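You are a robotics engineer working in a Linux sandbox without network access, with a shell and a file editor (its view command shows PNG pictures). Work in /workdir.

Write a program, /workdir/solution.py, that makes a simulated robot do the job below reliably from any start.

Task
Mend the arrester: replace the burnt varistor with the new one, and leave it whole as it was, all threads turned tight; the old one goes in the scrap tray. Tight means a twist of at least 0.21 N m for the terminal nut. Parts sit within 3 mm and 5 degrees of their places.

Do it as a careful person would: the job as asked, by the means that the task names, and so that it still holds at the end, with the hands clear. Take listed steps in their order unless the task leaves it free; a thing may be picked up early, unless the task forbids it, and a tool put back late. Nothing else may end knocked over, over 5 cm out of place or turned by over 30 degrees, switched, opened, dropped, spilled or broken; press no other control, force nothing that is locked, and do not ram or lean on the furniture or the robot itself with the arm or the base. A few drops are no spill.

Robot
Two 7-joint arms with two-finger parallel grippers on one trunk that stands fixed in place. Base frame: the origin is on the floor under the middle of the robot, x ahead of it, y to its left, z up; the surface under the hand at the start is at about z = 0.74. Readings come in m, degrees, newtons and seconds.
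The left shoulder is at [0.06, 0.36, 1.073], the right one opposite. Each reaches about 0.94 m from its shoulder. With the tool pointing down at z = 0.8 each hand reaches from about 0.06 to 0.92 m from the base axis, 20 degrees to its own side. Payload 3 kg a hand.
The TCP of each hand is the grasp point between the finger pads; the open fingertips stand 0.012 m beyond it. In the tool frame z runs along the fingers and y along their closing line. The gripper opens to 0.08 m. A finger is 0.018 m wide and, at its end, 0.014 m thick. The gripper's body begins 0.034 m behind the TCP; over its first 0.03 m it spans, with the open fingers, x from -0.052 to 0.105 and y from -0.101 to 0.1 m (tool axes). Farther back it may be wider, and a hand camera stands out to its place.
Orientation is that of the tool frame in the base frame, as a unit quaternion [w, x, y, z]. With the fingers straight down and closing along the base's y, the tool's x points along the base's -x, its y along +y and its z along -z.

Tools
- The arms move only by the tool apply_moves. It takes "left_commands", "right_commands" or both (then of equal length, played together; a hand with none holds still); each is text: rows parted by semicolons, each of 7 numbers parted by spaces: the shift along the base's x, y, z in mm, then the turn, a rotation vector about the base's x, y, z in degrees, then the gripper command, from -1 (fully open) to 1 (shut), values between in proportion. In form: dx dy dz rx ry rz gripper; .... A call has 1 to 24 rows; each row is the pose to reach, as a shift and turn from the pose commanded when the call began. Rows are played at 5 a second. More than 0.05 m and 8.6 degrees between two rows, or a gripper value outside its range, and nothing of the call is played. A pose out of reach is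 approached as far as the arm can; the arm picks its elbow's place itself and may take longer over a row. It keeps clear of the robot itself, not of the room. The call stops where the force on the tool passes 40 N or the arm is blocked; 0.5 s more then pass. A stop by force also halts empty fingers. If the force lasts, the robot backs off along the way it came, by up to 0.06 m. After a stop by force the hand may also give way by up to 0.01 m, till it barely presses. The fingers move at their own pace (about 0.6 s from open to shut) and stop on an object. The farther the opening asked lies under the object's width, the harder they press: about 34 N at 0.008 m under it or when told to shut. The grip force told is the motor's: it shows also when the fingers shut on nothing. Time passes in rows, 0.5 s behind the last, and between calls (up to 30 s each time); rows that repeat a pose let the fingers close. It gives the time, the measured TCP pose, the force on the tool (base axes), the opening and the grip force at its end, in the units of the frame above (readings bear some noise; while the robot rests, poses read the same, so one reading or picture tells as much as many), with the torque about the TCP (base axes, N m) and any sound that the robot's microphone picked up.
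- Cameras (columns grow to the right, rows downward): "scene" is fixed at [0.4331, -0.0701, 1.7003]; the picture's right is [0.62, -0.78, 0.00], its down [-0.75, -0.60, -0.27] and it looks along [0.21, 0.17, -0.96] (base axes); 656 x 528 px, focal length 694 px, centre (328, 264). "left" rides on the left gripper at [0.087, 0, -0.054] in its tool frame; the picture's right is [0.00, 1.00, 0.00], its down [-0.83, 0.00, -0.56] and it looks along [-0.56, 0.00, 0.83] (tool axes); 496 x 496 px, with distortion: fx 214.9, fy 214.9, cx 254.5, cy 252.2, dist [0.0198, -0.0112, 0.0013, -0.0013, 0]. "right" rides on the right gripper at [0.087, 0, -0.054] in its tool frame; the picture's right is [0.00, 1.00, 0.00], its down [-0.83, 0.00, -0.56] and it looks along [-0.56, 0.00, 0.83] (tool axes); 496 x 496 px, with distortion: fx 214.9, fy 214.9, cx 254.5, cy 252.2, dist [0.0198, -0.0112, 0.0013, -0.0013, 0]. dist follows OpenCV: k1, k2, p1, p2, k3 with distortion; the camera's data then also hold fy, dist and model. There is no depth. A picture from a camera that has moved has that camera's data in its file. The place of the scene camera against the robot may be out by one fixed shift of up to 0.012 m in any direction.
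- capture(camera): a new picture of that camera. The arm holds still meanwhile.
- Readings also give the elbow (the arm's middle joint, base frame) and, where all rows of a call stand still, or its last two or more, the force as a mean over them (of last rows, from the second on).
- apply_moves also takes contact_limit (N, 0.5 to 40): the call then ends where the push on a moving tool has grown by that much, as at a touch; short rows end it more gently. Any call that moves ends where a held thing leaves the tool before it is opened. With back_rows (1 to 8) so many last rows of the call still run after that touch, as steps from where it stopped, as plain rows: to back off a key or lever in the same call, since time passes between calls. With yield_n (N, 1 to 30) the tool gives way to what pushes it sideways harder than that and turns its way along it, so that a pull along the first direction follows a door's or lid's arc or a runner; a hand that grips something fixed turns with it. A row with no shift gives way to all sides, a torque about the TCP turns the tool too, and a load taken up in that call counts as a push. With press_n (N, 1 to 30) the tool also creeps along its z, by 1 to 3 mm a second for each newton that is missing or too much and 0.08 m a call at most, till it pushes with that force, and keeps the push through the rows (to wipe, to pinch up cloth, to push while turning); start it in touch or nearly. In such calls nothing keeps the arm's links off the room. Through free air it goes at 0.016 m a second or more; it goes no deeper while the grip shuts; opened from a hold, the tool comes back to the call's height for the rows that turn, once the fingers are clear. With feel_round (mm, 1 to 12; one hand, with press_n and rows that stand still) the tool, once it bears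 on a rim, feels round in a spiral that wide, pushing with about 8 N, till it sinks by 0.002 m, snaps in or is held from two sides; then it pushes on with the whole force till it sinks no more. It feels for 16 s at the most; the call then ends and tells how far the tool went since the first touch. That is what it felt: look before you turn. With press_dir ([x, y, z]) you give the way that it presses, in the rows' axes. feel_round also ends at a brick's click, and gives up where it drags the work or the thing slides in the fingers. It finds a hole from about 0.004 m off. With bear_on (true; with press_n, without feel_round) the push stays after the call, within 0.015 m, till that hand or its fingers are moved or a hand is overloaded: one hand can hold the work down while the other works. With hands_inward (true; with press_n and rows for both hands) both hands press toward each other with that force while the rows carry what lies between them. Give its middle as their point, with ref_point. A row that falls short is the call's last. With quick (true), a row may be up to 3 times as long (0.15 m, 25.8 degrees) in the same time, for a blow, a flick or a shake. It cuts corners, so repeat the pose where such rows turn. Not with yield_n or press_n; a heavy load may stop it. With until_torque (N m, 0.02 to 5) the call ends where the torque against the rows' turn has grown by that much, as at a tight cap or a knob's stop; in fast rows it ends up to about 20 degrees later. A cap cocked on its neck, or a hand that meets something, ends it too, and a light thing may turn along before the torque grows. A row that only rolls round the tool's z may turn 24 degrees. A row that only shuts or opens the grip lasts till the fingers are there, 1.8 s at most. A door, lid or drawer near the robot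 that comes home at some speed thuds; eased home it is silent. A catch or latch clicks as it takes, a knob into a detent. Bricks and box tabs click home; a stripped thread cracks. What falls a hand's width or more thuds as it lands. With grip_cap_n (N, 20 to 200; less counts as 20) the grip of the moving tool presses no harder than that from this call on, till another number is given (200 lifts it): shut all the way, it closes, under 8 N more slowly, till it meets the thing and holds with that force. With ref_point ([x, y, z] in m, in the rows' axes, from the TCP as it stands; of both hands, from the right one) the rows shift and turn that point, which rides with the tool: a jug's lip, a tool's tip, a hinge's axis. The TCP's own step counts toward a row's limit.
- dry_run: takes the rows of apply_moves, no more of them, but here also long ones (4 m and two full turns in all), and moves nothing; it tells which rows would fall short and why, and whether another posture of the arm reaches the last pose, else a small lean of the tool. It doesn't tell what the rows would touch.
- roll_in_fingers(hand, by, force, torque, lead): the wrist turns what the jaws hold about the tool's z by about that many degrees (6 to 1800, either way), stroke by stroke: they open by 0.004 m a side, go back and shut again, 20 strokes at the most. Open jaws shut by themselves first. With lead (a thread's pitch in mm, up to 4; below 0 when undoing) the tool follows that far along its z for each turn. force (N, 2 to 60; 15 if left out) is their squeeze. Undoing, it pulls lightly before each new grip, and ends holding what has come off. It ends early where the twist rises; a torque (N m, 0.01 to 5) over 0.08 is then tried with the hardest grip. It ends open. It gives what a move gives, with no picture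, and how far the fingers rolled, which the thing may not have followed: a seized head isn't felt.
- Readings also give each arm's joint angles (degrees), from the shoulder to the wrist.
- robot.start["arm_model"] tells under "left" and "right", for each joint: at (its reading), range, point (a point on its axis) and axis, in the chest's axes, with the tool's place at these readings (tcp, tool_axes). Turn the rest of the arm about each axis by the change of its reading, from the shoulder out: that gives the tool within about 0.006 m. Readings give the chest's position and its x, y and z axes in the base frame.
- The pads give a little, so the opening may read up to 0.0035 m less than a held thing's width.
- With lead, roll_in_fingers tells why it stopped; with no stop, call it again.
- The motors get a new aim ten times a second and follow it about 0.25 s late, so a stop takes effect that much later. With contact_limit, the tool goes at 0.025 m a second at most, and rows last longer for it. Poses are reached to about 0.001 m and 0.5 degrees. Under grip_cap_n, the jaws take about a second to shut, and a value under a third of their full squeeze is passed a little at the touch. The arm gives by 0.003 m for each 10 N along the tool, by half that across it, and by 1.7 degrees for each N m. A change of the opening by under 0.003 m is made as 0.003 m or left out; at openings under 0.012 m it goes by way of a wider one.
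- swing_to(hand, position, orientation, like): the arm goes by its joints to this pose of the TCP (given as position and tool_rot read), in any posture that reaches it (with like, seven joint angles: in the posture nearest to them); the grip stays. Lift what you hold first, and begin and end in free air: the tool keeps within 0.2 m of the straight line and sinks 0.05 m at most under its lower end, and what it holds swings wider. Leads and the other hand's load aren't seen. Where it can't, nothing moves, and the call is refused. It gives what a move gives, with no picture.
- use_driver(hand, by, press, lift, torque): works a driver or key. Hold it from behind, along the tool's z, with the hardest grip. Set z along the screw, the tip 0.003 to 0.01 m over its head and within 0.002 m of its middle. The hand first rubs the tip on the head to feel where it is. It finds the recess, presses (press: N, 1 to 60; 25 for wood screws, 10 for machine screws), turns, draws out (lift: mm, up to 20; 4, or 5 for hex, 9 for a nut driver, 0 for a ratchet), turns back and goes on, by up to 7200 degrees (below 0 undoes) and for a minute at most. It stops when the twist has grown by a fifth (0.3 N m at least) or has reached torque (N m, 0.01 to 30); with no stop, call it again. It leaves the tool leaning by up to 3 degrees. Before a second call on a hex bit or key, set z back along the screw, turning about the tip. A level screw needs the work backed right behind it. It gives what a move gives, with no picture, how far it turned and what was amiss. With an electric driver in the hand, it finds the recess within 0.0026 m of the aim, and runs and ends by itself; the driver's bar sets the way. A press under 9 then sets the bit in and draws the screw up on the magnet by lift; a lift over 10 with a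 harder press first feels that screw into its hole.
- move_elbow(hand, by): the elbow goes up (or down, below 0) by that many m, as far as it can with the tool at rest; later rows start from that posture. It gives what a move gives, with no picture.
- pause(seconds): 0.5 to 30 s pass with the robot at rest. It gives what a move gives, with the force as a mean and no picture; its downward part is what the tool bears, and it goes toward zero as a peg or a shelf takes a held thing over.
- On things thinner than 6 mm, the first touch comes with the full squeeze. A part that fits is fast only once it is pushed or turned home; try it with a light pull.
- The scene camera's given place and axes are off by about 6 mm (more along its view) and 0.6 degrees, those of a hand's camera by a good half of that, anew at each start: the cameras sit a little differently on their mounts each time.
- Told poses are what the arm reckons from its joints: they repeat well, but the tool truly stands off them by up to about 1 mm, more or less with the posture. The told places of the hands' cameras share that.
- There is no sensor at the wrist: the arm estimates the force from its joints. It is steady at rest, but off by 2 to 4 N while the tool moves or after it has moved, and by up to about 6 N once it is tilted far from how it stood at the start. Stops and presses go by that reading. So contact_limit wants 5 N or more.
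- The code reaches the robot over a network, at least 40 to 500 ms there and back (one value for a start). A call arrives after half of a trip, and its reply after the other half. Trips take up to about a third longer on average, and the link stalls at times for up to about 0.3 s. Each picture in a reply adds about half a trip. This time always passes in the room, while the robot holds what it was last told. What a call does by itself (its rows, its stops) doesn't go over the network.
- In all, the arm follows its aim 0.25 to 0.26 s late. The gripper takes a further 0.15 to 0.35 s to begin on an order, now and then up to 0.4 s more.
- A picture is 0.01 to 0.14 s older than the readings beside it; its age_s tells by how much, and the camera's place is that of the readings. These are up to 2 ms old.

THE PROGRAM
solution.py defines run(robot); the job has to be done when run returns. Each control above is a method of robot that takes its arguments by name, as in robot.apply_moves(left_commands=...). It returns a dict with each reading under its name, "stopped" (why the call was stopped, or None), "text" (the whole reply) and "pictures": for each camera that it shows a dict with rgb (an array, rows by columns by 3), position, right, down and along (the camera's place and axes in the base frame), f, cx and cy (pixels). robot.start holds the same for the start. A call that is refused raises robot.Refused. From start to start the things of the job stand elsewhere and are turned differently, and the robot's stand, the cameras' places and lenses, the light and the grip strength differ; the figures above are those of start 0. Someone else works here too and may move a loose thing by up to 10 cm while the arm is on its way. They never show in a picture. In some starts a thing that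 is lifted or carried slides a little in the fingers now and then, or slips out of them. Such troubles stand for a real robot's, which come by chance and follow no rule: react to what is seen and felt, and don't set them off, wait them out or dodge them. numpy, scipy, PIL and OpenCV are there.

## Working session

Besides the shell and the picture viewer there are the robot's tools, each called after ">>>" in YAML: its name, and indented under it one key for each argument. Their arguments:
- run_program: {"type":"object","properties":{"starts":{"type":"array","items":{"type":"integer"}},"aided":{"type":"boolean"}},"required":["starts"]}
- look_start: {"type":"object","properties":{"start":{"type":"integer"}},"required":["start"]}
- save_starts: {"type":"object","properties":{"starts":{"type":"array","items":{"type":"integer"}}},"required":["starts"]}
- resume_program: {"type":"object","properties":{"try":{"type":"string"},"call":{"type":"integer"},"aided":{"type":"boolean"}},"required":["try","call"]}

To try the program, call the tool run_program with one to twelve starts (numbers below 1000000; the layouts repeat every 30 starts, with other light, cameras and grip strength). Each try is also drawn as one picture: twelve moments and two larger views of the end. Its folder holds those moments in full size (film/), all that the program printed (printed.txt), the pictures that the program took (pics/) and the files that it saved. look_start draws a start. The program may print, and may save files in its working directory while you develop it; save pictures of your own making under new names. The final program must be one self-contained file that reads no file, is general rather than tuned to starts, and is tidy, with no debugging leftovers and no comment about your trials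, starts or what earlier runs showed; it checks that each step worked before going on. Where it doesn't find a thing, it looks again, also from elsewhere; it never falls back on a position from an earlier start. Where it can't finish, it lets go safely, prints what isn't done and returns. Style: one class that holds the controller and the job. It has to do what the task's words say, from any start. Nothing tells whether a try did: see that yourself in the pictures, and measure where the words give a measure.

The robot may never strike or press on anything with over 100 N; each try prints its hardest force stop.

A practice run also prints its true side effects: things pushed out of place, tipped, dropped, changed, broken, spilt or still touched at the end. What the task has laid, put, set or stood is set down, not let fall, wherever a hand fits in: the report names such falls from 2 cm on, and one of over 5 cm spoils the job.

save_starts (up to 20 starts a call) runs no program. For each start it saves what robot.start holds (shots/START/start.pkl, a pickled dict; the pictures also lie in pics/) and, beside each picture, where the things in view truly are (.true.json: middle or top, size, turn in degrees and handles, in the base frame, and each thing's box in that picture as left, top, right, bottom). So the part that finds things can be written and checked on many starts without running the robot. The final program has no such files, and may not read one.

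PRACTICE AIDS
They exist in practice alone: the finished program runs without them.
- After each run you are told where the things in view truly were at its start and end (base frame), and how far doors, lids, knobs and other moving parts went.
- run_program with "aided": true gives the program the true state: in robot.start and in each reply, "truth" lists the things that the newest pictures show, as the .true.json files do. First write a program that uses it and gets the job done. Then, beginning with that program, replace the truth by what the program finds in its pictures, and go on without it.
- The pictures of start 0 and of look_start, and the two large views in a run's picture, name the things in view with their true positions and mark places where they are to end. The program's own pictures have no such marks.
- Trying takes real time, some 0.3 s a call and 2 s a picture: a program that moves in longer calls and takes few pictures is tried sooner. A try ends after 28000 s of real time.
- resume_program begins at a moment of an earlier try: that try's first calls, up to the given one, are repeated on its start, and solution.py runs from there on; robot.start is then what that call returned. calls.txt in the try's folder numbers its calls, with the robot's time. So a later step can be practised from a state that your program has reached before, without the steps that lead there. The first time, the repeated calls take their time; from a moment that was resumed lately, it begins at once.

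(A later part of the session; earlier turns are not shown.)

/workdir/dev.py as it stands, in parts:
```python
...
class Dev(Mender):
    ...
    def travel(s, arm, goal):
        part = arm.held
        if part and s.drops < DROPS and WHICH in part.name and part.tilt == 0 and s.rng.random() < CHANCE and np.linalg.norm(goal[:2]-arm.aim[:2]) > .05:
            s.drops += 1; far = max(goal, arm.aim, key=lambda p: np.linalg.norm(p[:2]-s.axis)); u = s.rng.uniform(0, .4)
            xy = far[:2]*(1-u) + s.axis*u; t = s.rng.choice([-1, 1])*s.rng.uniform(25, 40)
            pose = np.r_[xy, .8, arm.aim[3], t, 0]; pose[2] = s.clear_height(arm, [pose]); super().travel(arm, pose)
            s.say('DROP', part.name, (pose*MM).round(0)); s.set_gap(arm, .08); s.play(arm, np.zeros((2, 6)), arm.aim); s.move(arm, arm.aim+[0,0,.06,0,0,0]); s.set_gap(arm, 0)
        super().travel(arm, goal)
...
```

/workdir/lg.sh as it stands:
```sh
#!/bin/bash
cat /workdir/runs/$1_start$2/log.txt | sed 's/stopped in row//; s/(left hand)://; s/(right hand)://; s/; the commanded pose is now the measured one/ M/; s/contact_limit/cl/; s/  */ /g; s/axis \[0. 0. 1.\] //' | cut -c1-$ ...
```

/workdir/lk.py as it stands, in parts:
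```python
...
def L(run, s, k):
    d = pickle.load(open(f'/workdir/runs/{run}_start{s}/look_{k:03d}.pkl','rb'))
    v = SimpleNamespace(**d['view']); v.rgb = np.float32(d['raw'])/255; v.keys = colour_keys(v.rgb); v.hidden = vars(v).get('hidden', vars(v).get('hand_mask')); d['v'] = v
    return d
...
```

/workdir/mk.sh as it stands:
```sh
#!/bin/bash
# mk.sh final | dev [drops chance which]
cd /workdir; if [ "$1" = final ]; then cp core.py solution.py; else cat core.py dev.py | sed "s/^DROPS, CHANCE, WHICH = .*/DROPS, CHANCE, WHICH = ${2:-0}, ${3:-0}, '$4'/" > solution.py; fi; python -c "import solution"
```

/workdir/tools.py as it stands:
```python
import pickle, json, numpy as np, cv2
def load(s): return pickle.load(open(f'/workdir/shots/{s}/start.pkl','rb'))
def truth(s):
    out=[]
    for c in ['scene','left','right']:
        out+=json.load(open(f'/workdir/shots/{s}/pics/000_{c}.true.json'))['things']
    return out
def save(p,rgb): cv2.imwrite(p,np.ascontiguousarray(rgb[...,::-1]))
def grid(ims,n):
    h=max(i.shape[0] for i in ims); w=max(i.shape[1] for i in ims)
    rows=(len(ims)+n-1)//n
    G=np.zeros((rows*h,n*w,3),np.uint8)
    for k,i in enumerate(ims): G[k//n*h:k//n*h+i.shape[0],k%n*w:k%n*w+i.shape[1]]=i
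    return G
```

>>> run_program:
  starts: [22,23,25,27]
  aided: true

```text
start 22: the program ran to its end; ended at 655 s after 353 calls; force stops 0; side effects: none; picture: runs/022_start22/film.png
truly, at the start (base frame, m): varistor middle [0.597, 0.183, 0.751], turned -111.0 degrees; arrester housing middle [0.7, 0.18, 0.815], turned -90.0 degrees; terminal nut middle [0.7, 0.18, 0.876], turned -90.0 degrees; scrap tray top [0.667, -0.008, 0.743], turned -87.0 degrees; tail resistor middle [0.705, -0.22, 0.787], turned -75.0 degrees; blue capacitor middle [0.79, -0.22, 0.787], turned -102.0 degrees; connecting cup middle [0.62, -0.22, 0.757], turned -98.0 degrees; support insulator middle [0.79, -0.3, 0.787], turned -82.0 degrees; connecting cup middle [0.62, -0.3, 0.757], turned -70.0 degrees; connecting cup middle [0.705, -0.3, 0.757], turned -105.0 degrees; scrap tray middle [0.667, -0.008, 0.757], turned -87.0 degrees; dome nut middle [0.58, 0.58, 0.752], turned -90.0 degrees; spark guard middle [0.72, 0.615, 0.824], turned -90.0 degrees; yellow capacitor middle [0.79, -0.38, 0.787], turned -95.0 degrees
truly, at the end (base frame, m): arrester housing middle [0.701, 0.18, 0.815], turned -91.0 degrees; terminal nut middle [0.7, 0.18, 0.876], turned 23.0 degrees; burnt varistor middle [0.664, -0.013, 0.754], turned -80.0 degrees; scrap tray top [0.667, -0.008, 0.743], turned -87.0 degrees; connecting cup middle [0.62, -0.38, 0.757], turned -90.0 degrees
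The arrester is mended.

start 23: the program ran to its end; ended at 769 s after 455 calls; force stops 0; side effects: none; picture: runs/022_start23/film.png
truly, at the start (base frame, m): varistor middle [0.389, 0.164, 0.751], turned 28.0 degrees; arrester housing middle [0.5, -0.02, 0.815], turned -90.0 degrees; terminal nut middle [0.5, -0.02, 0.876], turned -90.0 degrees; scrap tray top [0.471, -0.184, 0.743], turned -82.0 degrees; blue capacitor middle [0.59, -0.42, 0.787], turned -102.0 degrees; tail resistor middle [0.505, -0.42, 0.787], turned -75.0 degrees; support insulator middle [0.59, -0.5, 0.787], turned -82.0 degrees; scrap tray middle [0.471, -0.184, 0.757], turned -82.0 degrees; connecting cup middle [0.42, -0.42, 0.757], turned -98.0 degrees; spark guard middle [0.52, 0.415, 0.824], turned -90.0 degrees; connecting cup middle [0.505, -0.5, 0.757], turned -105.0 degrees; leaflet middle [0.743, 0.084, 0.873], turned -85.0 degrees; yellow capacitor middle [0.59, -0.58, 0.787], turned -95.0 degrees; connecting cup middle [0.42, -0.5, 0.757], turned -70.0 degrees; connecting cup middle [0.505, -0.58, 0.757], turned -80.0 degrees
truly, at the end (base frame, m): arrester housing middle [0.501, -0.02, 0.815], turned -72.0 degrees; terminal nut middle [0.5, -0.02, 0.876], turned -148.0 degrees; burnt varistor middle [0.466, -0.188, 0.754], turned -137.0 degrees; scrap tray top [0.471, -0.184, 0.743], turned -82.0 degrees; spark guard middle [0.52, 0.415, 0.824], turned -90.0 degrees; tail resistor middle [0.505, -0.42, 0.787], turned -75.0 degrees; dome nut middle [0.38, 0.455, 0.752], turned -90.0 degrees; connecting cup middle [0.42, -0.42, 0.757], turned -98.0 degrees; connecting cup middle [0.42, -0.5, 0.757], turned -70.0 degrees; dome nut middle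 [0.38, 0.38, 0.752], turned -90.0 degrees; connecting cup middle [0.505, -0.5, 0.757], turned -105.0 degrees; blue capacitor middle [0.59, -0.42, 0.787], turned -102.0 degrees; support insulator middle [0.59, -0.5, 0.787], turned -82.0 degrees; connecting cup middle [0.42, -0.58, 0.757], turned -90.0 degrees; connecting cup middle [0.505, -0.58, 0.757], turned -80.0 degrees; yellow capacitor middle [0.59, -0.58, 0.787], turned -95.0 degrees
The arrester is mended.

start 25: the program ran to its end; ended at 491 s after 294 calls; force stops 0; side effects: none; picture: runs/022_start25/film.png
truly, at the start (base frame, m): varistor middle [0.643, 0.215, 0.751], turned -82.0 degrees; arrester housing middle [0.65, 0.03, 0.815], turned -90.0 degrees; terminal nut middle [0.65, 0.03, 0.876], turned -90.0 degrees; scrap tray top [0.593, -0.203, 0.743], turned -101.0 degrees; scrap tray middle [0.593, -0.203, 0.757], turned -101.0 degrees; tail resistor middle [0.655, -0.37, 0.787], turned -75.0 degrees; spark guard middle [0.67, 0.465, 0.824], turned -90.0 degrees; blue capacitor middle [0.74, -0.37, 0.787], turned -102.0 degrees; connecting cup middle [0.57, -0.37, 0.757], turned -98.0 degrees; dome nut middle [0.53, 0.43, 0.752], turned -90.0 degrees; support insulator middle [0.74, -0.45, 0.787], turned -82.0 degrees; connecting cup middle [0.57, -0.45, 0.757], turned -70.0 degrees; connecting cup middle [0.655, -0.45, 0.757], turned -105.0 degrees; dome nut middle [0.53, 0.505, 0.752], turned -90.0 degrees
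truly, at the end (base frame, m): arrester housing middle [0.65, 0.029, 0.815], turned -91.0 degrees; terminal nut middle [0.65, 0.03, 0.876], turned 74.0 degrees; burnt varistor middle [0.591, -0.201, 0.754], turned -70.0 degrees; scrap tray top [0.593, -0.203, 0.743], turned -101.0 degrees; connecting cup middle [0.57, -0.45, 0.757], turned -70.0 degrees; connecting cup middle [0.57, -0.37, 0.757], turned -98.0 degrees; connecting cup middle [0.57, -0.53, 0.757], turned -90.0 degrees; tail resistor middle [0.655, -0.37, 0.787], turned -75.0 degrees; connecting cup middle [0.655, -0.45, 0.757], turned -105.0 degrees
The arrester is mended.

start 27: the program ran to its end; ended at 734 s after 445 calls; force stops 0; side effects: none; picture: runs/022_start27/film.png
truly, at the start (base frame, m): varistor middle [0.64, 0.219, 0.751], turned -147.0 degrees; arrester housing middle [0.55, 0.13, 0.815], turned -90.0 degrees; terminal nut middle [0.55, 0.13, 0.876], turned -90.0 degrees; scrap tray top [0.474, -0.033, 0.743], turned -84.0 degrees; spark guard middle [0.57, 0.565, 0.824], turned -90.0 degrees; dome nut middle [0.43, 0.53, 0.752], turned -90.0 degrees; dome nut middle [0.43, 0.605, 0.752], turned -90.0 degrees; tail resistor middle [0.555, -0.27, 0.787], turned -75.0 degrees; blue capacitor middle [0.64, -0.27, 0.787], turned -102.0 degrees; leaflet middle [0.801, 0.045, 0.873], turned -90.0 degrees; scrap tray middle [0.474, -0.033, 0.757], turned -84.0 degrees
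truly, at the end (base frame, m): arrester housing middle [0.551, 0.13, 0.815], turned -90.0 degrees; terminal nut middle [0.55, 0.13, 0.876], turned 15.0 degrees; burnt varistor middle [0.485, -0.023, 0.754], turned -20.0 degrees; scrap tray top [0.474, -0.033, 0.743], turned -84.0 degrees; connecting cup middle [0.47, -0.43, 0.757], turned -90.0 degrees; dome nut middle [0.43, 0.53, 0.752], turned -90.0 degrees; connecting cup middle [0.47, -0.35, 0.757], turned -70.0 degrees; connecting cup middle [0.555, -0.43, 0.757], turned -80.0 degrees; connecting cup middle [0.555, -0.35, 0.757], turned -105.0 degrees; tail resistor middle [0.555, -0.27, 0.787], turned -75.0 degrees; yellow capacitor middle [0.64, -0.43, 0.787], turned -95.0 degrees; connecting cup middle [0.47, -0.27, 0.757], turned -98.0 degrees; support insulator middle [0.64, -0.35, 0.787], turned -82.0 degrees
The arrester is mended.
```

```bash
cd /workdir; cp core.py core_v3.py; for s in 22 23 25 27; do echo "=== $s"; ./lg.sh 022 $s 150 | grep -E "DROP|Trying|SLID|M$|twist|start thread|examine#.[0-9]|sighting#.[0-9].* nut|grip .*(35|55|20)\. 0\.\]|rest at .*(3.|5.)\. 0\.\]|GLIDE" ; done
```

```text
=== 22
[70 142s] DROP nut [674. 264. 805. 79. 35. 0.]
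Trying again: the nut slipped out of the fingers.
[81 161s] sighting#10 nut [0.66 0.21] 0.59 no truth
[92 176s] examine#14 left nut [655.5 209.8 759.7] [('178/-68', 0.77, 149), ('5/124', 0.79, 87)] no truth
[94 180s] grip [653. 212. 770. -39. -35. 0.] then 55 room -0.0
[119 198s] rest at [560. 340. 759. 21. 55. 0.] room 23.0
[137 238s] examine#18 left nut [553.1 333.6 755.6] [('89/-159', 0.75, 155), ('89/22', 0.61, 84)] err [ 1.1 0.6 -0.4] tilt 90 yaw 111
[139 243s] grip [544. 330. 759. 21. -35. 0.] then 54 room 45.0
[147 258s] rest at [530. 410. 759. -99. 54. 0.] room 72.0
[167 295s] examine#22 left nut [531. 412.4 748.7] [('2/156', 0.89, 209), ('178/-11', 0.58, 106)] err [-0. 0.4 -0.3] tilt 0 yaw 44
[277 515s] start thread [-86.0]
[330 626s] twist 0.638 [23.0]
[348 646s] twist 0.238 [23.0]
=== 23
[70 138s] play {} [462.3 104. 875. 54. -31.8 0.2] F [0.3, -2.8, 0.3] gap 0.0 2 the held thing left the tool M
Trying again: the nut slipped out of the fingers.
[78 151s] sighting#10 nut [0.56 0.24] 0.94 no truth
[90 167s] examine#14 left nut [557. 242.8 749.3] [('179/-47', 0.78, 244), ('2/120', 0.78, 132)] no truth
[93 172s] grip [ 555. 240. 759. -128. 55. 0.] then -35 room 37.0
[101 185s] rest at [ 330. 70. 759. -168. -35. 0.] room 21.0
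[120 220s] examine#18 left nut [319.8 68.6 756.4] [('89/-167', 0.73, 136), ('88/9', 0.61, 76)] err [-0.2 0.6 0.4] tilt 90 yaw -78
[123 225s] grip [ 310. 66. 760. -167. 55. 0.] then -34 room 78.0
[160 238s] rest at [ 480. 200. 759. -197. -34. 0.] room 33.0
[180 283s] examine#22 left nut [476.5 201.1 749. ] [('0/-151', 0.87, 197), ('179/8', 0.62, 136)] err [-0.5 0.1 0. ] tilt 0 yaw -67
[215 350s] play {} [500.2 -19.7 876. -95.8 0. 0.2] F [-0.2, -1.4, -1.0] gap 0.0095 4 the held thing left the tool M
Trying again: the burnt varistor slipped out of the fingers.
Trying again: the varistor slipped out of the fingers.
[279 451s] examine#40 left varistor [461.1 106.8 751. ] [('1/-5', 0.86, 205), ('76/61', 0.46, 4)] err [ 0.1 -0.2 0. ] tilt 0 yaw -35
Trying again: the housing is not where it was.
[321 519s] examine#51 left housing [325. -38.8 791.5] [('0/-60', 0.8, 405), ('178/64', 0.3, -200)] err [0. 0.2 0.5] tilt 0 yaw -72
[347 575s] play {} [ 476.3 200.8 773.3 -131.2 0. 0. ] F [-1.1, -1.7, 0.7] gap 0.0214 2 the held thing left the tool M
Trying again: the nut slipped out of the fingers.
[355 589s] sighting#59 nut [0.48 0.2 ] 0.99 err [1.5 0.3 1. ] tilt 0 yaw -76
[367 605s] examine#63 left nut [476.1 201.3 748.7] [('1/-9', 0.91, 216), ('179/165', 0.62, 141)] err [ 0.1 0.3 -0.3] tilt 0 yaw -76
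[378 630s] start thread [104.0]
[431 738s] twist 0.448 [-148.0]
[449 757s] twist 0.095 [-148.0]
=== 25
[130 226s] play {} [642.7 214.9 775.6 -94.1 -0.3 -0.3] F [-0.9, -0.2, -0.4] gap 0.0 2 the held thing left the tool M
Trying again: the new varistor slipped out of the fingers.
[156 258s] examine#25 left new varistor [644. 213.8 751.2] [('1/44', 0.8, 206), ('83/44', 0.4, -27)] err [-0. -1.2 0.2] tilt 0 yaw -83
[219 367s] start thread [-35.0]
[272 468s] twist 0.36 [74.0]
[290 483s] twist -0.028 [74.0]
=== 27
[183 320s] DROP nut [525. 210. 800. -80. -31. 0.]
Trying again: the nut slipped out of the fingers.
[194 334s] sighting#27 nut [0.54 0.17] 0.7 err [ 6.5 -4.8 -17. ] tilt 114 yaw 165
[206 347s] examine#31 left nut [530. 166.9 764.4] [('14/-12', 0.55, 21), ('97/40', 0.5, 11)] err [ 1. -3.1 -2.6] tilt 114 yaw 165
Trying again: the fingers met something over the nut.
[225 371s] sighting#34 nut [0.54 0.16] 0.74 err [ 5.5 -6.4 -17. ] tilt 114 yaw 165
[237 385s] examine#38 left nut [534.5 163.6 760. ] [('91/107', 0.49, 8), ('84/-68', 0.48, 7)] err [ 5.5 -6.4 -7. ] tilt 114 yaw 165
Trying again: the nut was not where it seemed to be.
[244 401s] sighting#41 nut [0.53 0.16] 0.51 err [ 5.2 -6.2 -17. ] tilt 114 yaw 165
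[256 415s] examine#45 left nut [529.4 166.3 767.6] [('91/109', 0.55, 19), ('169/171', 0.47, 6)] err [ 0.4 -3.7 0.6] tilt 114 yaw 165
[258 419s] grip [526. 176. 771. -71. -35. 0.] then 55 room 1.0
[267 440s] rest at [ 390. 370. 759. -101. 55. 0.] room 79.0
[286 475s] examine#49 left nut [391. 378.4 748.9] [('180/1', 0.71, 217), ('2/-128', 0.74, 140)] no truth
[302 480s] grip [388. 379. 759. -3. -35. 0.] then 55 room 35.0
[313 496s] rest at [420. 320. 759. 17. 55. 0.] room 32.0
[331 525s] examine#53 left nut [405.1 336.7 755.3] [('91/-162', 0.63, 98), ('90/18', 0.57, 64)] err [ 0.1 -0.3 -0.7] tilt 90 yaw 107
[333 530s] grip [396. 334. 759. 18. -35. 0.] then 55 room 64.0
[339 547s] rest at [ 390. 370. 759. -102. 55. 0.] room 77.0
[359 582s] examine#57 left nut [390.8 372.5 749. ] [('1/-178', 0.74, 139), ('178/9', 0.5, 39)] err [-0.2 -0.5 -0. ] tilt 0 yaw 45
[370 607s] start thread [-92.0]
[423 709s] twist 0.455 [15.0]
[441 726s] twist -0.012 [15.0]
```

```bash
cd /workdir && ./lg.sh 022 23 170 | sed -n '/== carry housing arrester/,/== carry nut table/p' | grep -v "^\[.*rest at\|SOUND"; ./lg.sh 022 25 170 | sed -n '/== carry new/,/== carry varistor/p'
```

```text
[180 283s] == carry housing arrester -> table
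[186 300s] grasp left housing [ 500.5 -19.8 858. -175.8 0. 0. ] gap 0.0469 N 33.7
[191 311s] play {'cl': 7} [ 369.8 19.7 834.4 -155.8 -0. 0.1] F [1.1, -1.6, -1.9] gap 0.0469 13 touch; line
[194 314s] measure#23 housing True [369.3 19. 791.5] 0/129 score 0.81 err [0.3 0. 0.5] tilt 0 yaw -70
[197 317s] == carry varistor arrester -> table
[201 325s] grasp left varistor [ 500.4 -19.8 854. -155.8 -0. 0. ] gap 0.0299 N 34.0
[206 336s] play {'cl': 7} [460.5 109.7 756.2 -95.7 -0.1 -0.1] F [1.6, -2.6, 2.8] gap 0.0299 12 touch; line
[209 339s] measure#25 varistor True [460.6 109.9 751. ] 0/47 score 0.82 err [0.6 0.9 0. ] tilt 0 yaw -30
[209 339s] == carry burnt varistor arrester -> tray
[214 349s] grasp left burnt varistor [500.6 -19.9 843.5 -95.7 0. -0. ] gap 0.0289 N 33.5
[215 350s] play {} [500.2 -19.7 876. -95.8 0. 0.2] F [-0.2, -1.4, -1.0] gap 0.0095 4 the held thing left the tool M
Trying again: the burnt varistor slipped out of the fingers.
[218 353s] on rod#26 burnt varistor 0.2 score 0.7 err [0.5 0.2 0. ] tilt 0 yaw -87
[218 353s] == carry burnt varistor arrester -> tray
[222 361s] grasp left burnt varistor [500.3 -19.8 843.5 -95.8 0. 0. ] gap 0.0289 N 34.2
[229 374s] play {'cl': 7} [ 466.2 -188.3 770.5 -145.8 0.1 -0.2] F [-0.1, -1.2, 1.3] gap 0.0289 13 touch; line
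[232 376s] sighting#28 burnt varistor [ 0.46 -0.2 ] 1.0 err [-8.8 -6.6 -4. ] tilt 0 yaw -137
[232 376s] == carry new varistor table -> arrester
[233 378s] grip [390. 164. 756. -96. 0. 0.] then 0 room 27.0
[237 385s] measure#29 new varistor True [389.8 163.7 751. ] 0/0 score 0.81 err [ 0.8 -0.3 0. ] tilt 0 yaw 28
[240 390s] measure#30 new varistor True [389.7 163.7 751. ] 0/0 score 0.81 err [ 0.7 -0.3 0. ] tilt 0 yaw 28
[241 392s] grasp left new varistor [389.9 163.7 756. -95.9 -0. 0. ] gap 0.0296 N 33.9
[250 409s] on rod#31 new varistor 0.8 score 0.81 err [0.5 0.2 0. ] tilt 0 yaw 32
[250 409s] == carry varistor table -> arrester
[251 411s] grip [461. 110. 756. -96. 0. 0.] then 0 room 36.0
[254 415s] measure#32 varistor True [460.9 109.9 751. ] 0/47 score 0.84 err [0.9 0.9 0. ] tilt 0 yaw -30
[256 419s] measure#33 varistor True [460.8 109.9 751. ] 0/47 score 0.75 err [0.8 0.9 0. ] tilt 0 yaw -30
[257 421s] grasp left varistor [460.6 109.8 756. -95.9 0. 0. ] gap 0.0299 N 33.8
Trying again: the varistor slipped out of the fingers.
[267 436s] sighting#36 varistor [0.46 0.11] 0.99 err [ 2.3 0.3 -1. ] tilt 0 yaw -35
[279 451s] examine#40 left varistor [461.1 106.8 751. ] [('1/-5', 0.86, 205), ('76/61', 0.46, 4)] err [ 0.1 -0.2 0. ] tilt 0 yaw -35
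[279 451s] == carry varistor table -> arrester
[280 454s] grip [ 461. 107. 756. -107. 0. 0.] then 0 room 35.0
[284 459s] measure#41 varistor True [461.5 106.1 751. ] 0/0 score 0.88 err [ 0.5 -0.9 0. ] tilt 0 yaw -35
[287 464s] measure#42 varistor True [461.5 106.7 751. ] 0/0 score 0.65 err [ 0.5 -0.3 0. ] tilt 0 yaw -35
[289 468s] grasp left varistor [ 461.6 106.7 755.8 -107.1 -0. -0. ] gap 0.0299 N 34.4
[297 484s] on rod#43 varistor 0.2 score 0.77 err [0.5 0.2 0. ] tilt 0 yaw -35
[297 484s] == carry housing table -> arrester
[298 486s] grip [369. 19. 834. -17. 0. 0.] then 0 room 67.0
[302 492s] measure#44 housing False [369.3 19. 791.5] 0/129 score 0.3 err [44.3 58. 0.5] tilt 0 yaw -72
Trying again: the housing is not where it was.
[310 505s] sighting#47 housing [ 0.33 -0.04] 0.95 err [ 2.2 0.8 -41. ] tilt 0 yaw -72
[321 519s] examine#51 left housing [325. -38.8 791.5] [('0/-60', 0.8, 405), ('178/64', 0.3, -200)] err [0. 0.2 0.5] tilt 0 yaw -72
[321 519s] == carry housing table -> arrester
[322 527s] grip [ 325. -39. 834. -221. 0. 0.] then 0 room 80.0
[324 528s] measure#52 housing True [324.6 -38.4 791.5] 0/0 score 0.86 err [-0.4 0.6 0.5] tilt 0 yaw -72
[327 534s] measure#53 housing True [324.7 -38.4 791.5] 0/0 score 0.79 err [-0.3 0.6 0.5] tilt 0 yaw -72
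[328 536s] grasp left housing [ 324.7 -38.4 834. -221.2 0. 0. ] gap 0.0466 N 33.9
[334 554s] play {'cl': 7} [ 500.7 -19.8 857.8 -221.2 -0. -0.1] F [0.2, -2.9, -1.3] gap 0.0466 15 touch; line
[338 558s] on rod#54 housing -0.3 score 0.87 err [-0.5 0.2 0.5] tilt 0 yaw -72
[338 558s] == carry nut table -> arrester
[119 208s] == carry new varistor table -> arrester
[120 209s] grip [641. 214. 756. -94. 0. 0.] then 0 room 32.0
[124 216s] measure#14 new varistor True [642.7 214.6 751. ] 0/0 score 0.64 err [-0.3 -0.4 0. ] tilt 0 yaw -82
[127 221s] measure#15 new varistor True [642.7 214.9 751. ] 0/0 score 0.66 err [-0.3 -0.1 0. ] tilt 0 yaw -82
[129 225s] grasp left new varistor [642.8 215. 756. -94.3 0. 0. ] gap 0.0292 N 31.9
[130 226s] play {} [642.7 214.9 775.6 -94.1 -0.3 -0.3] F [-0.9, -0.2, -0.4] gap 0.0 2 the held thing left the tool M
Trying again: the new varistor slipped out of the fingers.
[138 236s] sighting#18 new varistor [ 0.65 -0.45] 0.14 err [ -0.9 -480.2 -33. ] tilt 0 yaw -90
[144 244s] sighting#21 new varistor [0.64 0.22] 0.97 err [-2. 2.3 -1. ] tilt 0 yaw -83
[156 258s] examine#25 left new varistor [644. 213.8 751.2] [('1/44', 0.8, 206), ('83/44', 0.4, -27)] err [-0. -1.2 0.2] tilt 0 yaw -83
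[156 258s] == carry new varistor table -> arrester
[157 261s] grip [ 644. 214. 756. -119. 0. 0.] then 0 room 38.0
[160 263s] measure#26 new varistor True [643.7 213.5 751. ] 0/0 score 0.76 err [-0.3 -1.5 0. ] tilt 0 yaw -83
[162 267s] measure#27 new varistor True [643.7 213.6 751. ] 0/0 score 0.74 err [-0.3 -1.4 0. ] tilt 0 yaw -83
[163 269s] grasp left new varistor [ 644. 213.9 756. -118.8 0. 0. ] gap 0.0296 N 31.9
[172 283s] on rod#28 new varistor -0.2 score 0.73 err [-0.7 0. 0. ] tilt 0 yaw -84
[172 283s] == carry varistor table -> arrester
```

```bash
cd /workdir && sed -i 's/pose = np.r_\[xy, .8, arm.aim\[3\], t, 0\]/pose = np.r_[xy, .84, arm.aim[3], t, 0]/; s/t = s.rng.choice(\[-1, 1\])\*s.rng.uniform(25, 40)/t = s.rng.choice([-1, 1])*s.rng.uniform(35, 50)/' dev.py && ./mk.sh dev 2 0.5 varistor
```

```text
(no output)
```

>>> run_program:
  starts: [28,29,1,9]
  aided: true

```text
start 28: the program ran to its end; ended at 483 s after 285 calls; force stops 0; side effects: none; picture: runs/023_start28/film.png
truly, at the start (base frame, m): varistor middle [0.677, 0.198, 0.751], turned 4.0 degrees; arrester housing middle [0.6, 0.13, 0.815], turned -90.0 degrees; terminal nut middle [0.6, 0.13, 0.876], turned -90.0 degrees; scrap tray top [0.513, -0.075, 0.743], turned -81.0 degrees; tail resistor middle [0.605, -0.27, 0.787], turned -75.0 degrees; scrap tray middle [0.513, -0.075, 0.757], turned -81.0 degrees; blue capacitor middle [0.69, -0.27, 0.787], turned -102.0 degrees; connecting cup middle [0.52, -0.27, 0.757], turned -98.0 degrees; spark guard middle [0.62, 0.565, 0.824], turned -90.0 degrees; dome nut middle [0.48, 0.53, 0.752], turned -90.0 degrees; support insulator middle [0.69, -0.35, 0.787], turned -82.0 degrees; connecting cup middle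 [0.52, -0.35, 0.757], turned -70.0 degrees; connecting cup middle [0.605, -0.35, 0.757], turned -105.0 degrees
truly, at the end (base frame, m): arrester housing middle [0.6, 0.129, 0.815], turned -90.0 degrees; terminal nut middle [0.6, 0.13, 0.876], turned 103.0 degrees; burnt varistor middle [0.529, -0.044, 0.758], turned -126.0 degrees; scrap tray top [0.506, -0.073, 0.743], turned -78.0 degrees; spark guard middle [0.62, 0.565, 0.824], turned -90.0 degrees; dome nut middle [0.48, 0.53, 0.752], turned -90.0 degrees; connecting cup middle [0.52, -0.43, 0.757], turned -90.0 degrees; connecting cup middle [0.52, -0.35, 0.757], turned -70.0 degrees; dome nut middle [0.48, 0.605, 0.752], turned -90.0 degrees; connecting cup middle [0.605, -0.43, 0.757], turned -80.0 degrees; connecting cup middle [0.52, -0.27, 0.757], turned -98.0 degrees; connecting cup middle [0.605, -0.35, 0.757], turned -105.0 degrees; tail resistor middle [0.605, -0.27, 0.787], turned -75.0 degrees; yellow capacitor middle [0.69, -0.43, 0.787], turned -95.0 degrees
The arrester is mended.

start 29: the program ran to its end; ended at 1059 s after 642 calls; force stops 0; side effects: arr block3 on the floor; picture: runs/023_start29/film.png
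truly, at the start (base frame, m): varistor middle [0.588, 0.227, 0.751], turned 81.0 degrees; arrester housing middle [0.55, 0.03, 0.815], turned -90.0 degrees; terminal nut middle [0.55, 0.03, 0.876], turned -90.0 degrees; scrap tray top [0.502, -0.161, 0.743], turned -84.0 degrees; tail resistor middle [0.555, -0.37, 0.787], turned -75.0 degrees; blue capacitor middle [0.64, -0.37, 0.787], turned -102.0 degrees; spark guard middle [0.57, 0.465, 0.824], turned -90.0 degrees; scrap tray middle [0.502, -0.161, 0.757], turned -84.0 degrees; leaflet middle [0.815, 0.077, 0.873], turned -75.0 degrees; support insulator middle [0.64, -0.45, 0.787], turned -82.0 degrees; connecting cup middle [0.47, -0.37, 0.757], turned -98.0 degrees; connecting cup middle [0.555, -0.45, 0.757], turned -105.0 degrees; connecting cup middle [0.47, -0.45, 0.757], turned -70.0 degrees; yellow capacitor middle [0.64, -0.53, 0.787], turned -95.0 degrees; dome nut middle [0.43, 0.43, 0.752], turned -90.0 degrees
truly, at the end (base frame, m): varistor middle [0.55, 0.029, 0.783], turned -89.0 degrees; varistor middle [0.55, 0.029, 0.805], turned -89.0 degrees; varistor middle [0.588, 0.227, 0.751], turned 81.0 degrees; arrester housing middle [0.631, -0.08, 0.791], turned 180.0 degrees; terminal nut middle [0.511, 0.159, 0.749], turned 179.0 degrees; burnt varistor middle [0.55, 0.03, 0.827], turned -90.0 degrees; scrap tray top [0.502, -0.161, 0.743], turned -84.0 degrees; spark guard middle [0.57, 0.465, 0.824], turned -90.0 degrees; connecting cup middle [0.47, -0.45, 0.757], turned -70.0 degrees; tail resistor middle [0.555, -0.37, 0.787], turned -75.0 degrees; connecting cup middle [0.47, -0.37, 0.757], turned -98.0 degrees; connecting cup middle [0.47, -0.53, 0.757], turned -90.0 degrees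; connecting cup middle [0.555, -0.45, 0.757], turned -105.0 degrees; connecting cup middle [0.555, -0.53, 0.757], turned -80.0 degrees; support insulator middle [0.64, -0.45, 0.787], turned -82.0 degrees; blue capacitor middle [0.64, -0.37, 0.787], turned -102.0 degrees
Giving up: the varistor does not get to the table. Not done: scrap the burnt varistor, fit the new varistor, close the arrester, tighten the nut.
While withdrawing: the left hand did not get where it was sent.

start 1: the program ran to its end; ended at 546 s after 320 calls; force stops 0; side effects: none; picture: runs/023_start1/film.png
truly, at the start (base frame, m): varistor middle [0.77, 0.05, 0.751], turned -35.0 degrees; arrester housing middle [0.7, -0.02, 0.815], turned -90.0 degrees; terminal nut middle [0.7, -0.02, 0.876], turned -90.0 degrees; scrap tray top [0.708, -0.22, 0.743], turned -129.0 degrees; spark guard middle [0.72, 0.415, 0.824], turned -90.0 degrees; dome nut middle [0.58, 0.38, 0.752], turned -90.0 degrees; dome nut middle [0.58, 0.455, 0.752], turned -90.0 degrees
truly, at the end (base frame, m): arrester housing middle [0.7, -0.02, 0.815], turned -90.0 degrees; terminal nut middle [0.7, -0.02, 0.876], turned 111.0 degrees; burnt varistor middle [0.705, 0.386, 0.755], turned 104.0 degrees; scrap tray top [0.708, -0.22, 0.743], turned -129.0 degrees; connecting cup middle [0.62, -0.42, 0.757], turned -98.0 degrees; spark guard middle [0.72, 0.415, 0.824], turned -90.0 degrees; connecting cup middle [0.62, -0.5, 0.757], turned -70.0 degrees; connecting cup middle [0.62, -0.58, 0.757], turned -90.0 degrees
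The arrester is mended.

start 9: the program ran to its end; ended at 203 s after 111 calls; force stops 0; side effects: arr block3 on the floor; picture: runs/023_start9/film.png
truly, at the start (base frame, m): varistor middle [0.771, 0.118, 0.751], turned 4.0 degrees; arrester housing middle [0.7, -0.02, 0.815], turned -90.0 degrees; terminal nut middle [0.7, -0.02, 0.876], turned -90.0 degrees; scrap tray top [0.695, -0.207, 0.743], turned -72.0 degrees; spark guard middle [0.72, 0.415, 0.824], turned -90.0 degrees; tail resistor middle [0.705, -0.42, 0.787], turned -75.0 degrees; scrap tray middle [0.695, -0.207, 0.757], turned -72.0 degrees; connecting cup middle [0.62, -0.42, 0.757], turned -98.0 degrees
truly, at the end (base frame, m): varistor middle [0.7, -0.02, 0.783], turned -90.0 degrees; varistor middle [0.7, -0.02, 0.805], turned -90.0 degrees; varistor middle [0.771, 0.118, 0.751], turned 4.0 degrees; arrester housing middle [0.581, -0.09, 0.791], turned -60.0 degrees; terminal nut middle [0.66, 0.11, 0.749], turned -110.0 degrees; burnt varistor middle [0.7, -0.02, 0.827], turned -90.0 degrees; scrap tray top [0.695, -0.207, 0.743], turned -72.0 degrees; dome nut middle [0.58, 0.455, 0.752], turned -90.0 degrees; dome nut middle [0.58, 0.38, 0.752], turned -90.0 degrees; connecting cup middle [0.62, -0.42, 0.757], turned -98.0 degrees; spark guard middle [0.72, 0.415, 0.824], turned -90.0 degrees; connecting cup middle [0.62, -0.5, 0.757], turned -70.0 degrees; connecting cup middle [0.62, -0.58, 0.757], turned -90.0 degrees
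Giving up: the varistor is out of reach. Not done: scrap the burnt varistor, fit the new varistor, close the arrester, tighten the nut.
```

```bash
cd /workdir; for s in 28 1 9; do echo "=== $s"; ./lg.sh 023 $s 160 | sed -n '/DROP/,$p' | grep -E "DROP|Trying|SLID|M$|examine#.[0-9]|sighting#.[0-9]|tray#|grip .*(35|55|20)\. 0\.\]|rest at .*(3.|5.)\. 0\.\]|GLIDE|Giving" | head -12; done; echo == 29;  ./lg.sh 023 29 190 | sed -n '/DROP/,$p' | grep -v "== carry" | head -24; ./lg.sh 023 29 190 | tail -6
```

```text
=== 28
[100 175s] DROP varistor [633. 246. 880. -28. 38. 0.]
Trying again: the varistor slipped out of the fingers.
[111 189s] sighting#13 varistor [0.51 0.35] 0.96 err [ 0. -0.6 -1. ] tilt 0 yaw -151
[123 204s] examine#17 left varistor [509.9 355.9 750.9] [('0/94', 0.77, 172), ('74/78', 0.33, -50)] err [-0.1 -0.1 -0.1] tilt 0 yaw -151
[133 224s] DROP burnt varistor [ 535. -26. 840. -158. 50. 0.]
Trying again: the burnt varistor slipped out of the fingers.
[145 242s] sighting#20 burnt varistor [ 0.53 -0.05] 0.46 err [ 5.2 -4. -8. ] tilt 90 yaw -126
=== 1
[99 178s] DROP varistor [606. 48. 860. 4. 50. 0.]
Trying again: the varistor slipped out of the fingers.
[111 196s] tray#13 False False [0.708, -0.22, 0.757]
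[111 196s] sighting#13 varistor [0.6 0.05] 0.98 err [ 0.9 0. -1. ] tilt 0 yaw -90
[123 212s] examine#17 left varistor [603.8 49.2 750.5] [('1/44', 0.76, 157), ('79/70', 0.39, -26)] err [-0.2 0.2 -0.5] tilt 0 yaw -90
[133 233s] DROP burnt varistor [ 587. 121. 840. -166. 42. 0.]
Trying again: the burnt varistor slipped out of the fingers.
[144 250s] tray#20 False False [0.708, -0.22, 0.757]
[144 250s] sighting#20 burnt varistor [0.67 0.38] 0.42 no truth
[155 265s] examine#24 left burnt varistor [672.2 384.2 751. ] [('89/-1', 0.43, -3), ('106/85', 0.32, -30)] err [-32.8 -1.8 -4. ] tilt 90 yaw 104
Trying again: the burnt varistor was not where it seemed to be.
[161 276s] tray#27 False False [0.708, -0.22, 0.757]
=== 9
[99 182s] DROP varistor [634. 28. 855. -6. -38. 0.]
Trying again: the varistor slipped out of the fingers.
[110 198s] sighting#13 varistor [ 1.03 -0.42] 0.55 err [ 330. -399.7 -33. ] tilt 0 yaw -90
Giving up: the varistor is out of reach. Not done: scrap the burnt varistor, fit the new varistor, close the arrester, tighten the nut.
== 29
[101 186s] DROP varistor [ 446. 105. 855. -169. -45. 0.]
[102 188s] SOUND ['heard: thud, thud']
[103 189s] SOUND ['heard: thud']
Trying again: the varistor slipped out of the fingers.
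[113 205s] sighting#13 varistor [ 0.29 -0.11] 0.4 err [-264. -139.5 -33. ] tilt 0 yaw -89
[124 219s] examine#17 left varistor [ 286. -110.5 751. ] [('100/173', 0.2, -129), ('98/18', 0.17, -134)] err [-302. -337.5 0. ] tilt 0 yaw 81
Trying again: the varistor was not where it seemed to be.
[132 235s] sighting#20 varistor [ 0.28 -0.12] 0.33 err [-266.9 -144.6 -33. ] tilt 0 yaw -89
[143 248s] examine#24 left varistor [ 283.1 -115.6 751. ] [('92/-180', 0.21, -107), ('91/30', 0.08, -144)] err [-304.9 -342.6 0. ] tilt 0 yaw 81
Trying again: the varistor was not where it seemed to be.
[151 264s] sighting#27 varistor [ 0.29 -0.12] 0.26 err [-263.9 -147.1 -33. ] tilt 0 yaw -89
[157 274s] sighting#30 varistor [ 0.47 -0.29] 0.3 err [ -80. -322.7 -33. ] tilt 0 yaw -89
[171 292s] examine#34 left varistor [ 470. -293.7 751. ] [('114/89', 0.18, -79), ('92/108', 0.17, -84)] err [-118. -520.7 0. ] tilt 0 yaw 81
Trying again: the varistor was not where it seemed to be.
[178 306s] sighting#37 varistor [0.33 0.37] 0.35 err [-262.6 142.7 -1. ] tilt 0 yaw 81
[191 324s] GLIDE [ 325.4 369.7 798. -182.9 0. 0. ] miss [-0.9 -1.9 0.1 25.1 0.1 0.1] [-58.9, -94.2, 108.9, 171.4, 109.4, 91.4, -208.6]
[191 324s] examine#40 left varistor [325.4 369.7 751. ] [] err [-262.6 142.7 0. ] tilt 0 yaw 81
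Trying again: the left hand did not get where it was sent.
[192 326s] grip [325. 370. 756. -8. 0. 0.] then 0 room 50.0
[198 337s] grasp left varistor [325.4 370. 756. -7.8 0. 0. ] gap 0.0496 N 0.0
Trying again: the fingers did not get hold of the varistor.
[206 348s] sighting#43 varistor [ 0.28 -0.11] 0.23 err [-266.2 -141.5 -33. ] tilt 0 yaw -89
[212 358s] sighting#46 varistor [ 0.77 -0.29] 0.3 err [ 222.5 -321.5 -33. ] tilt 0 yaw -89
[229 385s] examine#50 right varistor [ 772.5 -292.5 751. ] [('90/92', 0.32, -36), ('90/-0', 0.11, -76)] err [ 222.5 -321.5 -32. ] tilt 0 yaw -89
[637 1052s] grip [ 325. 286. 756. -180. 0. 0.] then 0 room 72.0
[641 1058s] grasp left varistor [ 325.2 286.4 756. -179.8 0. 0. ] gap 0.0496 N 0.0
Trying again: the fingers did not get hold of the varistor.
Giving up: the varistor does not get to the table. Not done: scrap the burnt varistor, fit the new varistor, close the arrester, tighten the nut.
[642 1059s] GLIDE [ 325.2 286.4 901. -179.8 0. 0. ] miss [ 0.5 -0.1 -102.3 -0. -0.2 -0.2] [-106.4, -4.0, 134.2, 174.0, 39.1, 4.4, -190.9]
While withdrawing: the left hand did not get where it was sent.
```

```bash
cd /workdir && ./lg.sh 023 1 150 | head -5; ./lg.sh 023 1 150 | sed -n '/tray#27/,/== carry new/p'; cat > t10.py <<'E'
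from lk import *
ims=[(L('023',1,k)['v'].rgb*255).astype(np.uint8)[:400] for k in (1,2,3,11,12,13)]
save('v/a.png',cv2.resize(grid(ims,3),None,fx=.8,fy=.8,interpolation=cv2.INTER_AREA))
E
python t10.py
```

```text
[7 9s] sighting#3 nut [ 0.69 -0.02] 0.9 err [ -5.5 -1.2 -126. ] tilt 0 yaw -90
[18 21s] examine#7 left nut [700. -20.6 876. ] [('0/0', 0.82, 718)] err [-0. -0.6 0. ] tilt 0 yaw -90
[18 21s] sighting#7 new varistor [0.77 0.05] 0.81 err [ 0. -0.7 -1. ] tilt 0 yaw -35
[18 21s] == carry nut arrester -> table
[24 37s] play {'cl': 7} [699.6 -20.6 881.6 64.2 0. 0. ] F [1.2, -2.6, -0.9] gap 0.031 3 touch; line
[161 276s] tray#27 False False [0.708, -0.22, 0.757]
[161 276s] sighting#27 burnt varistor [0.72 0.39] 0.35 no truth
[172 291s] examine#31 left burnt varistor [724. 387.1 751. ] [('94/2', 0.24, -43), ('97/137', 0.16, -53)] err [19. 1.1 -4. ] tilt 90 yaw 104
Trying again: the burnt varistor was not where it seemed to be.
[178 302s] tray#34 False False [0.708, -0.22, 0.757]
[178 302s] sighting#34 burnt varistor [0.72 0.39] 0.25 no truth
[184 310s] tray#37 False False [0.708, -0.22, 0.757]
[184 310s] sighting#37 burnt varistor [ 0.68 -0.18] 0.66 err [ -27.9 -569. -5. ] tilt 90 yaw 104
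[184 310s] == carry new varistor table -> arrester
```

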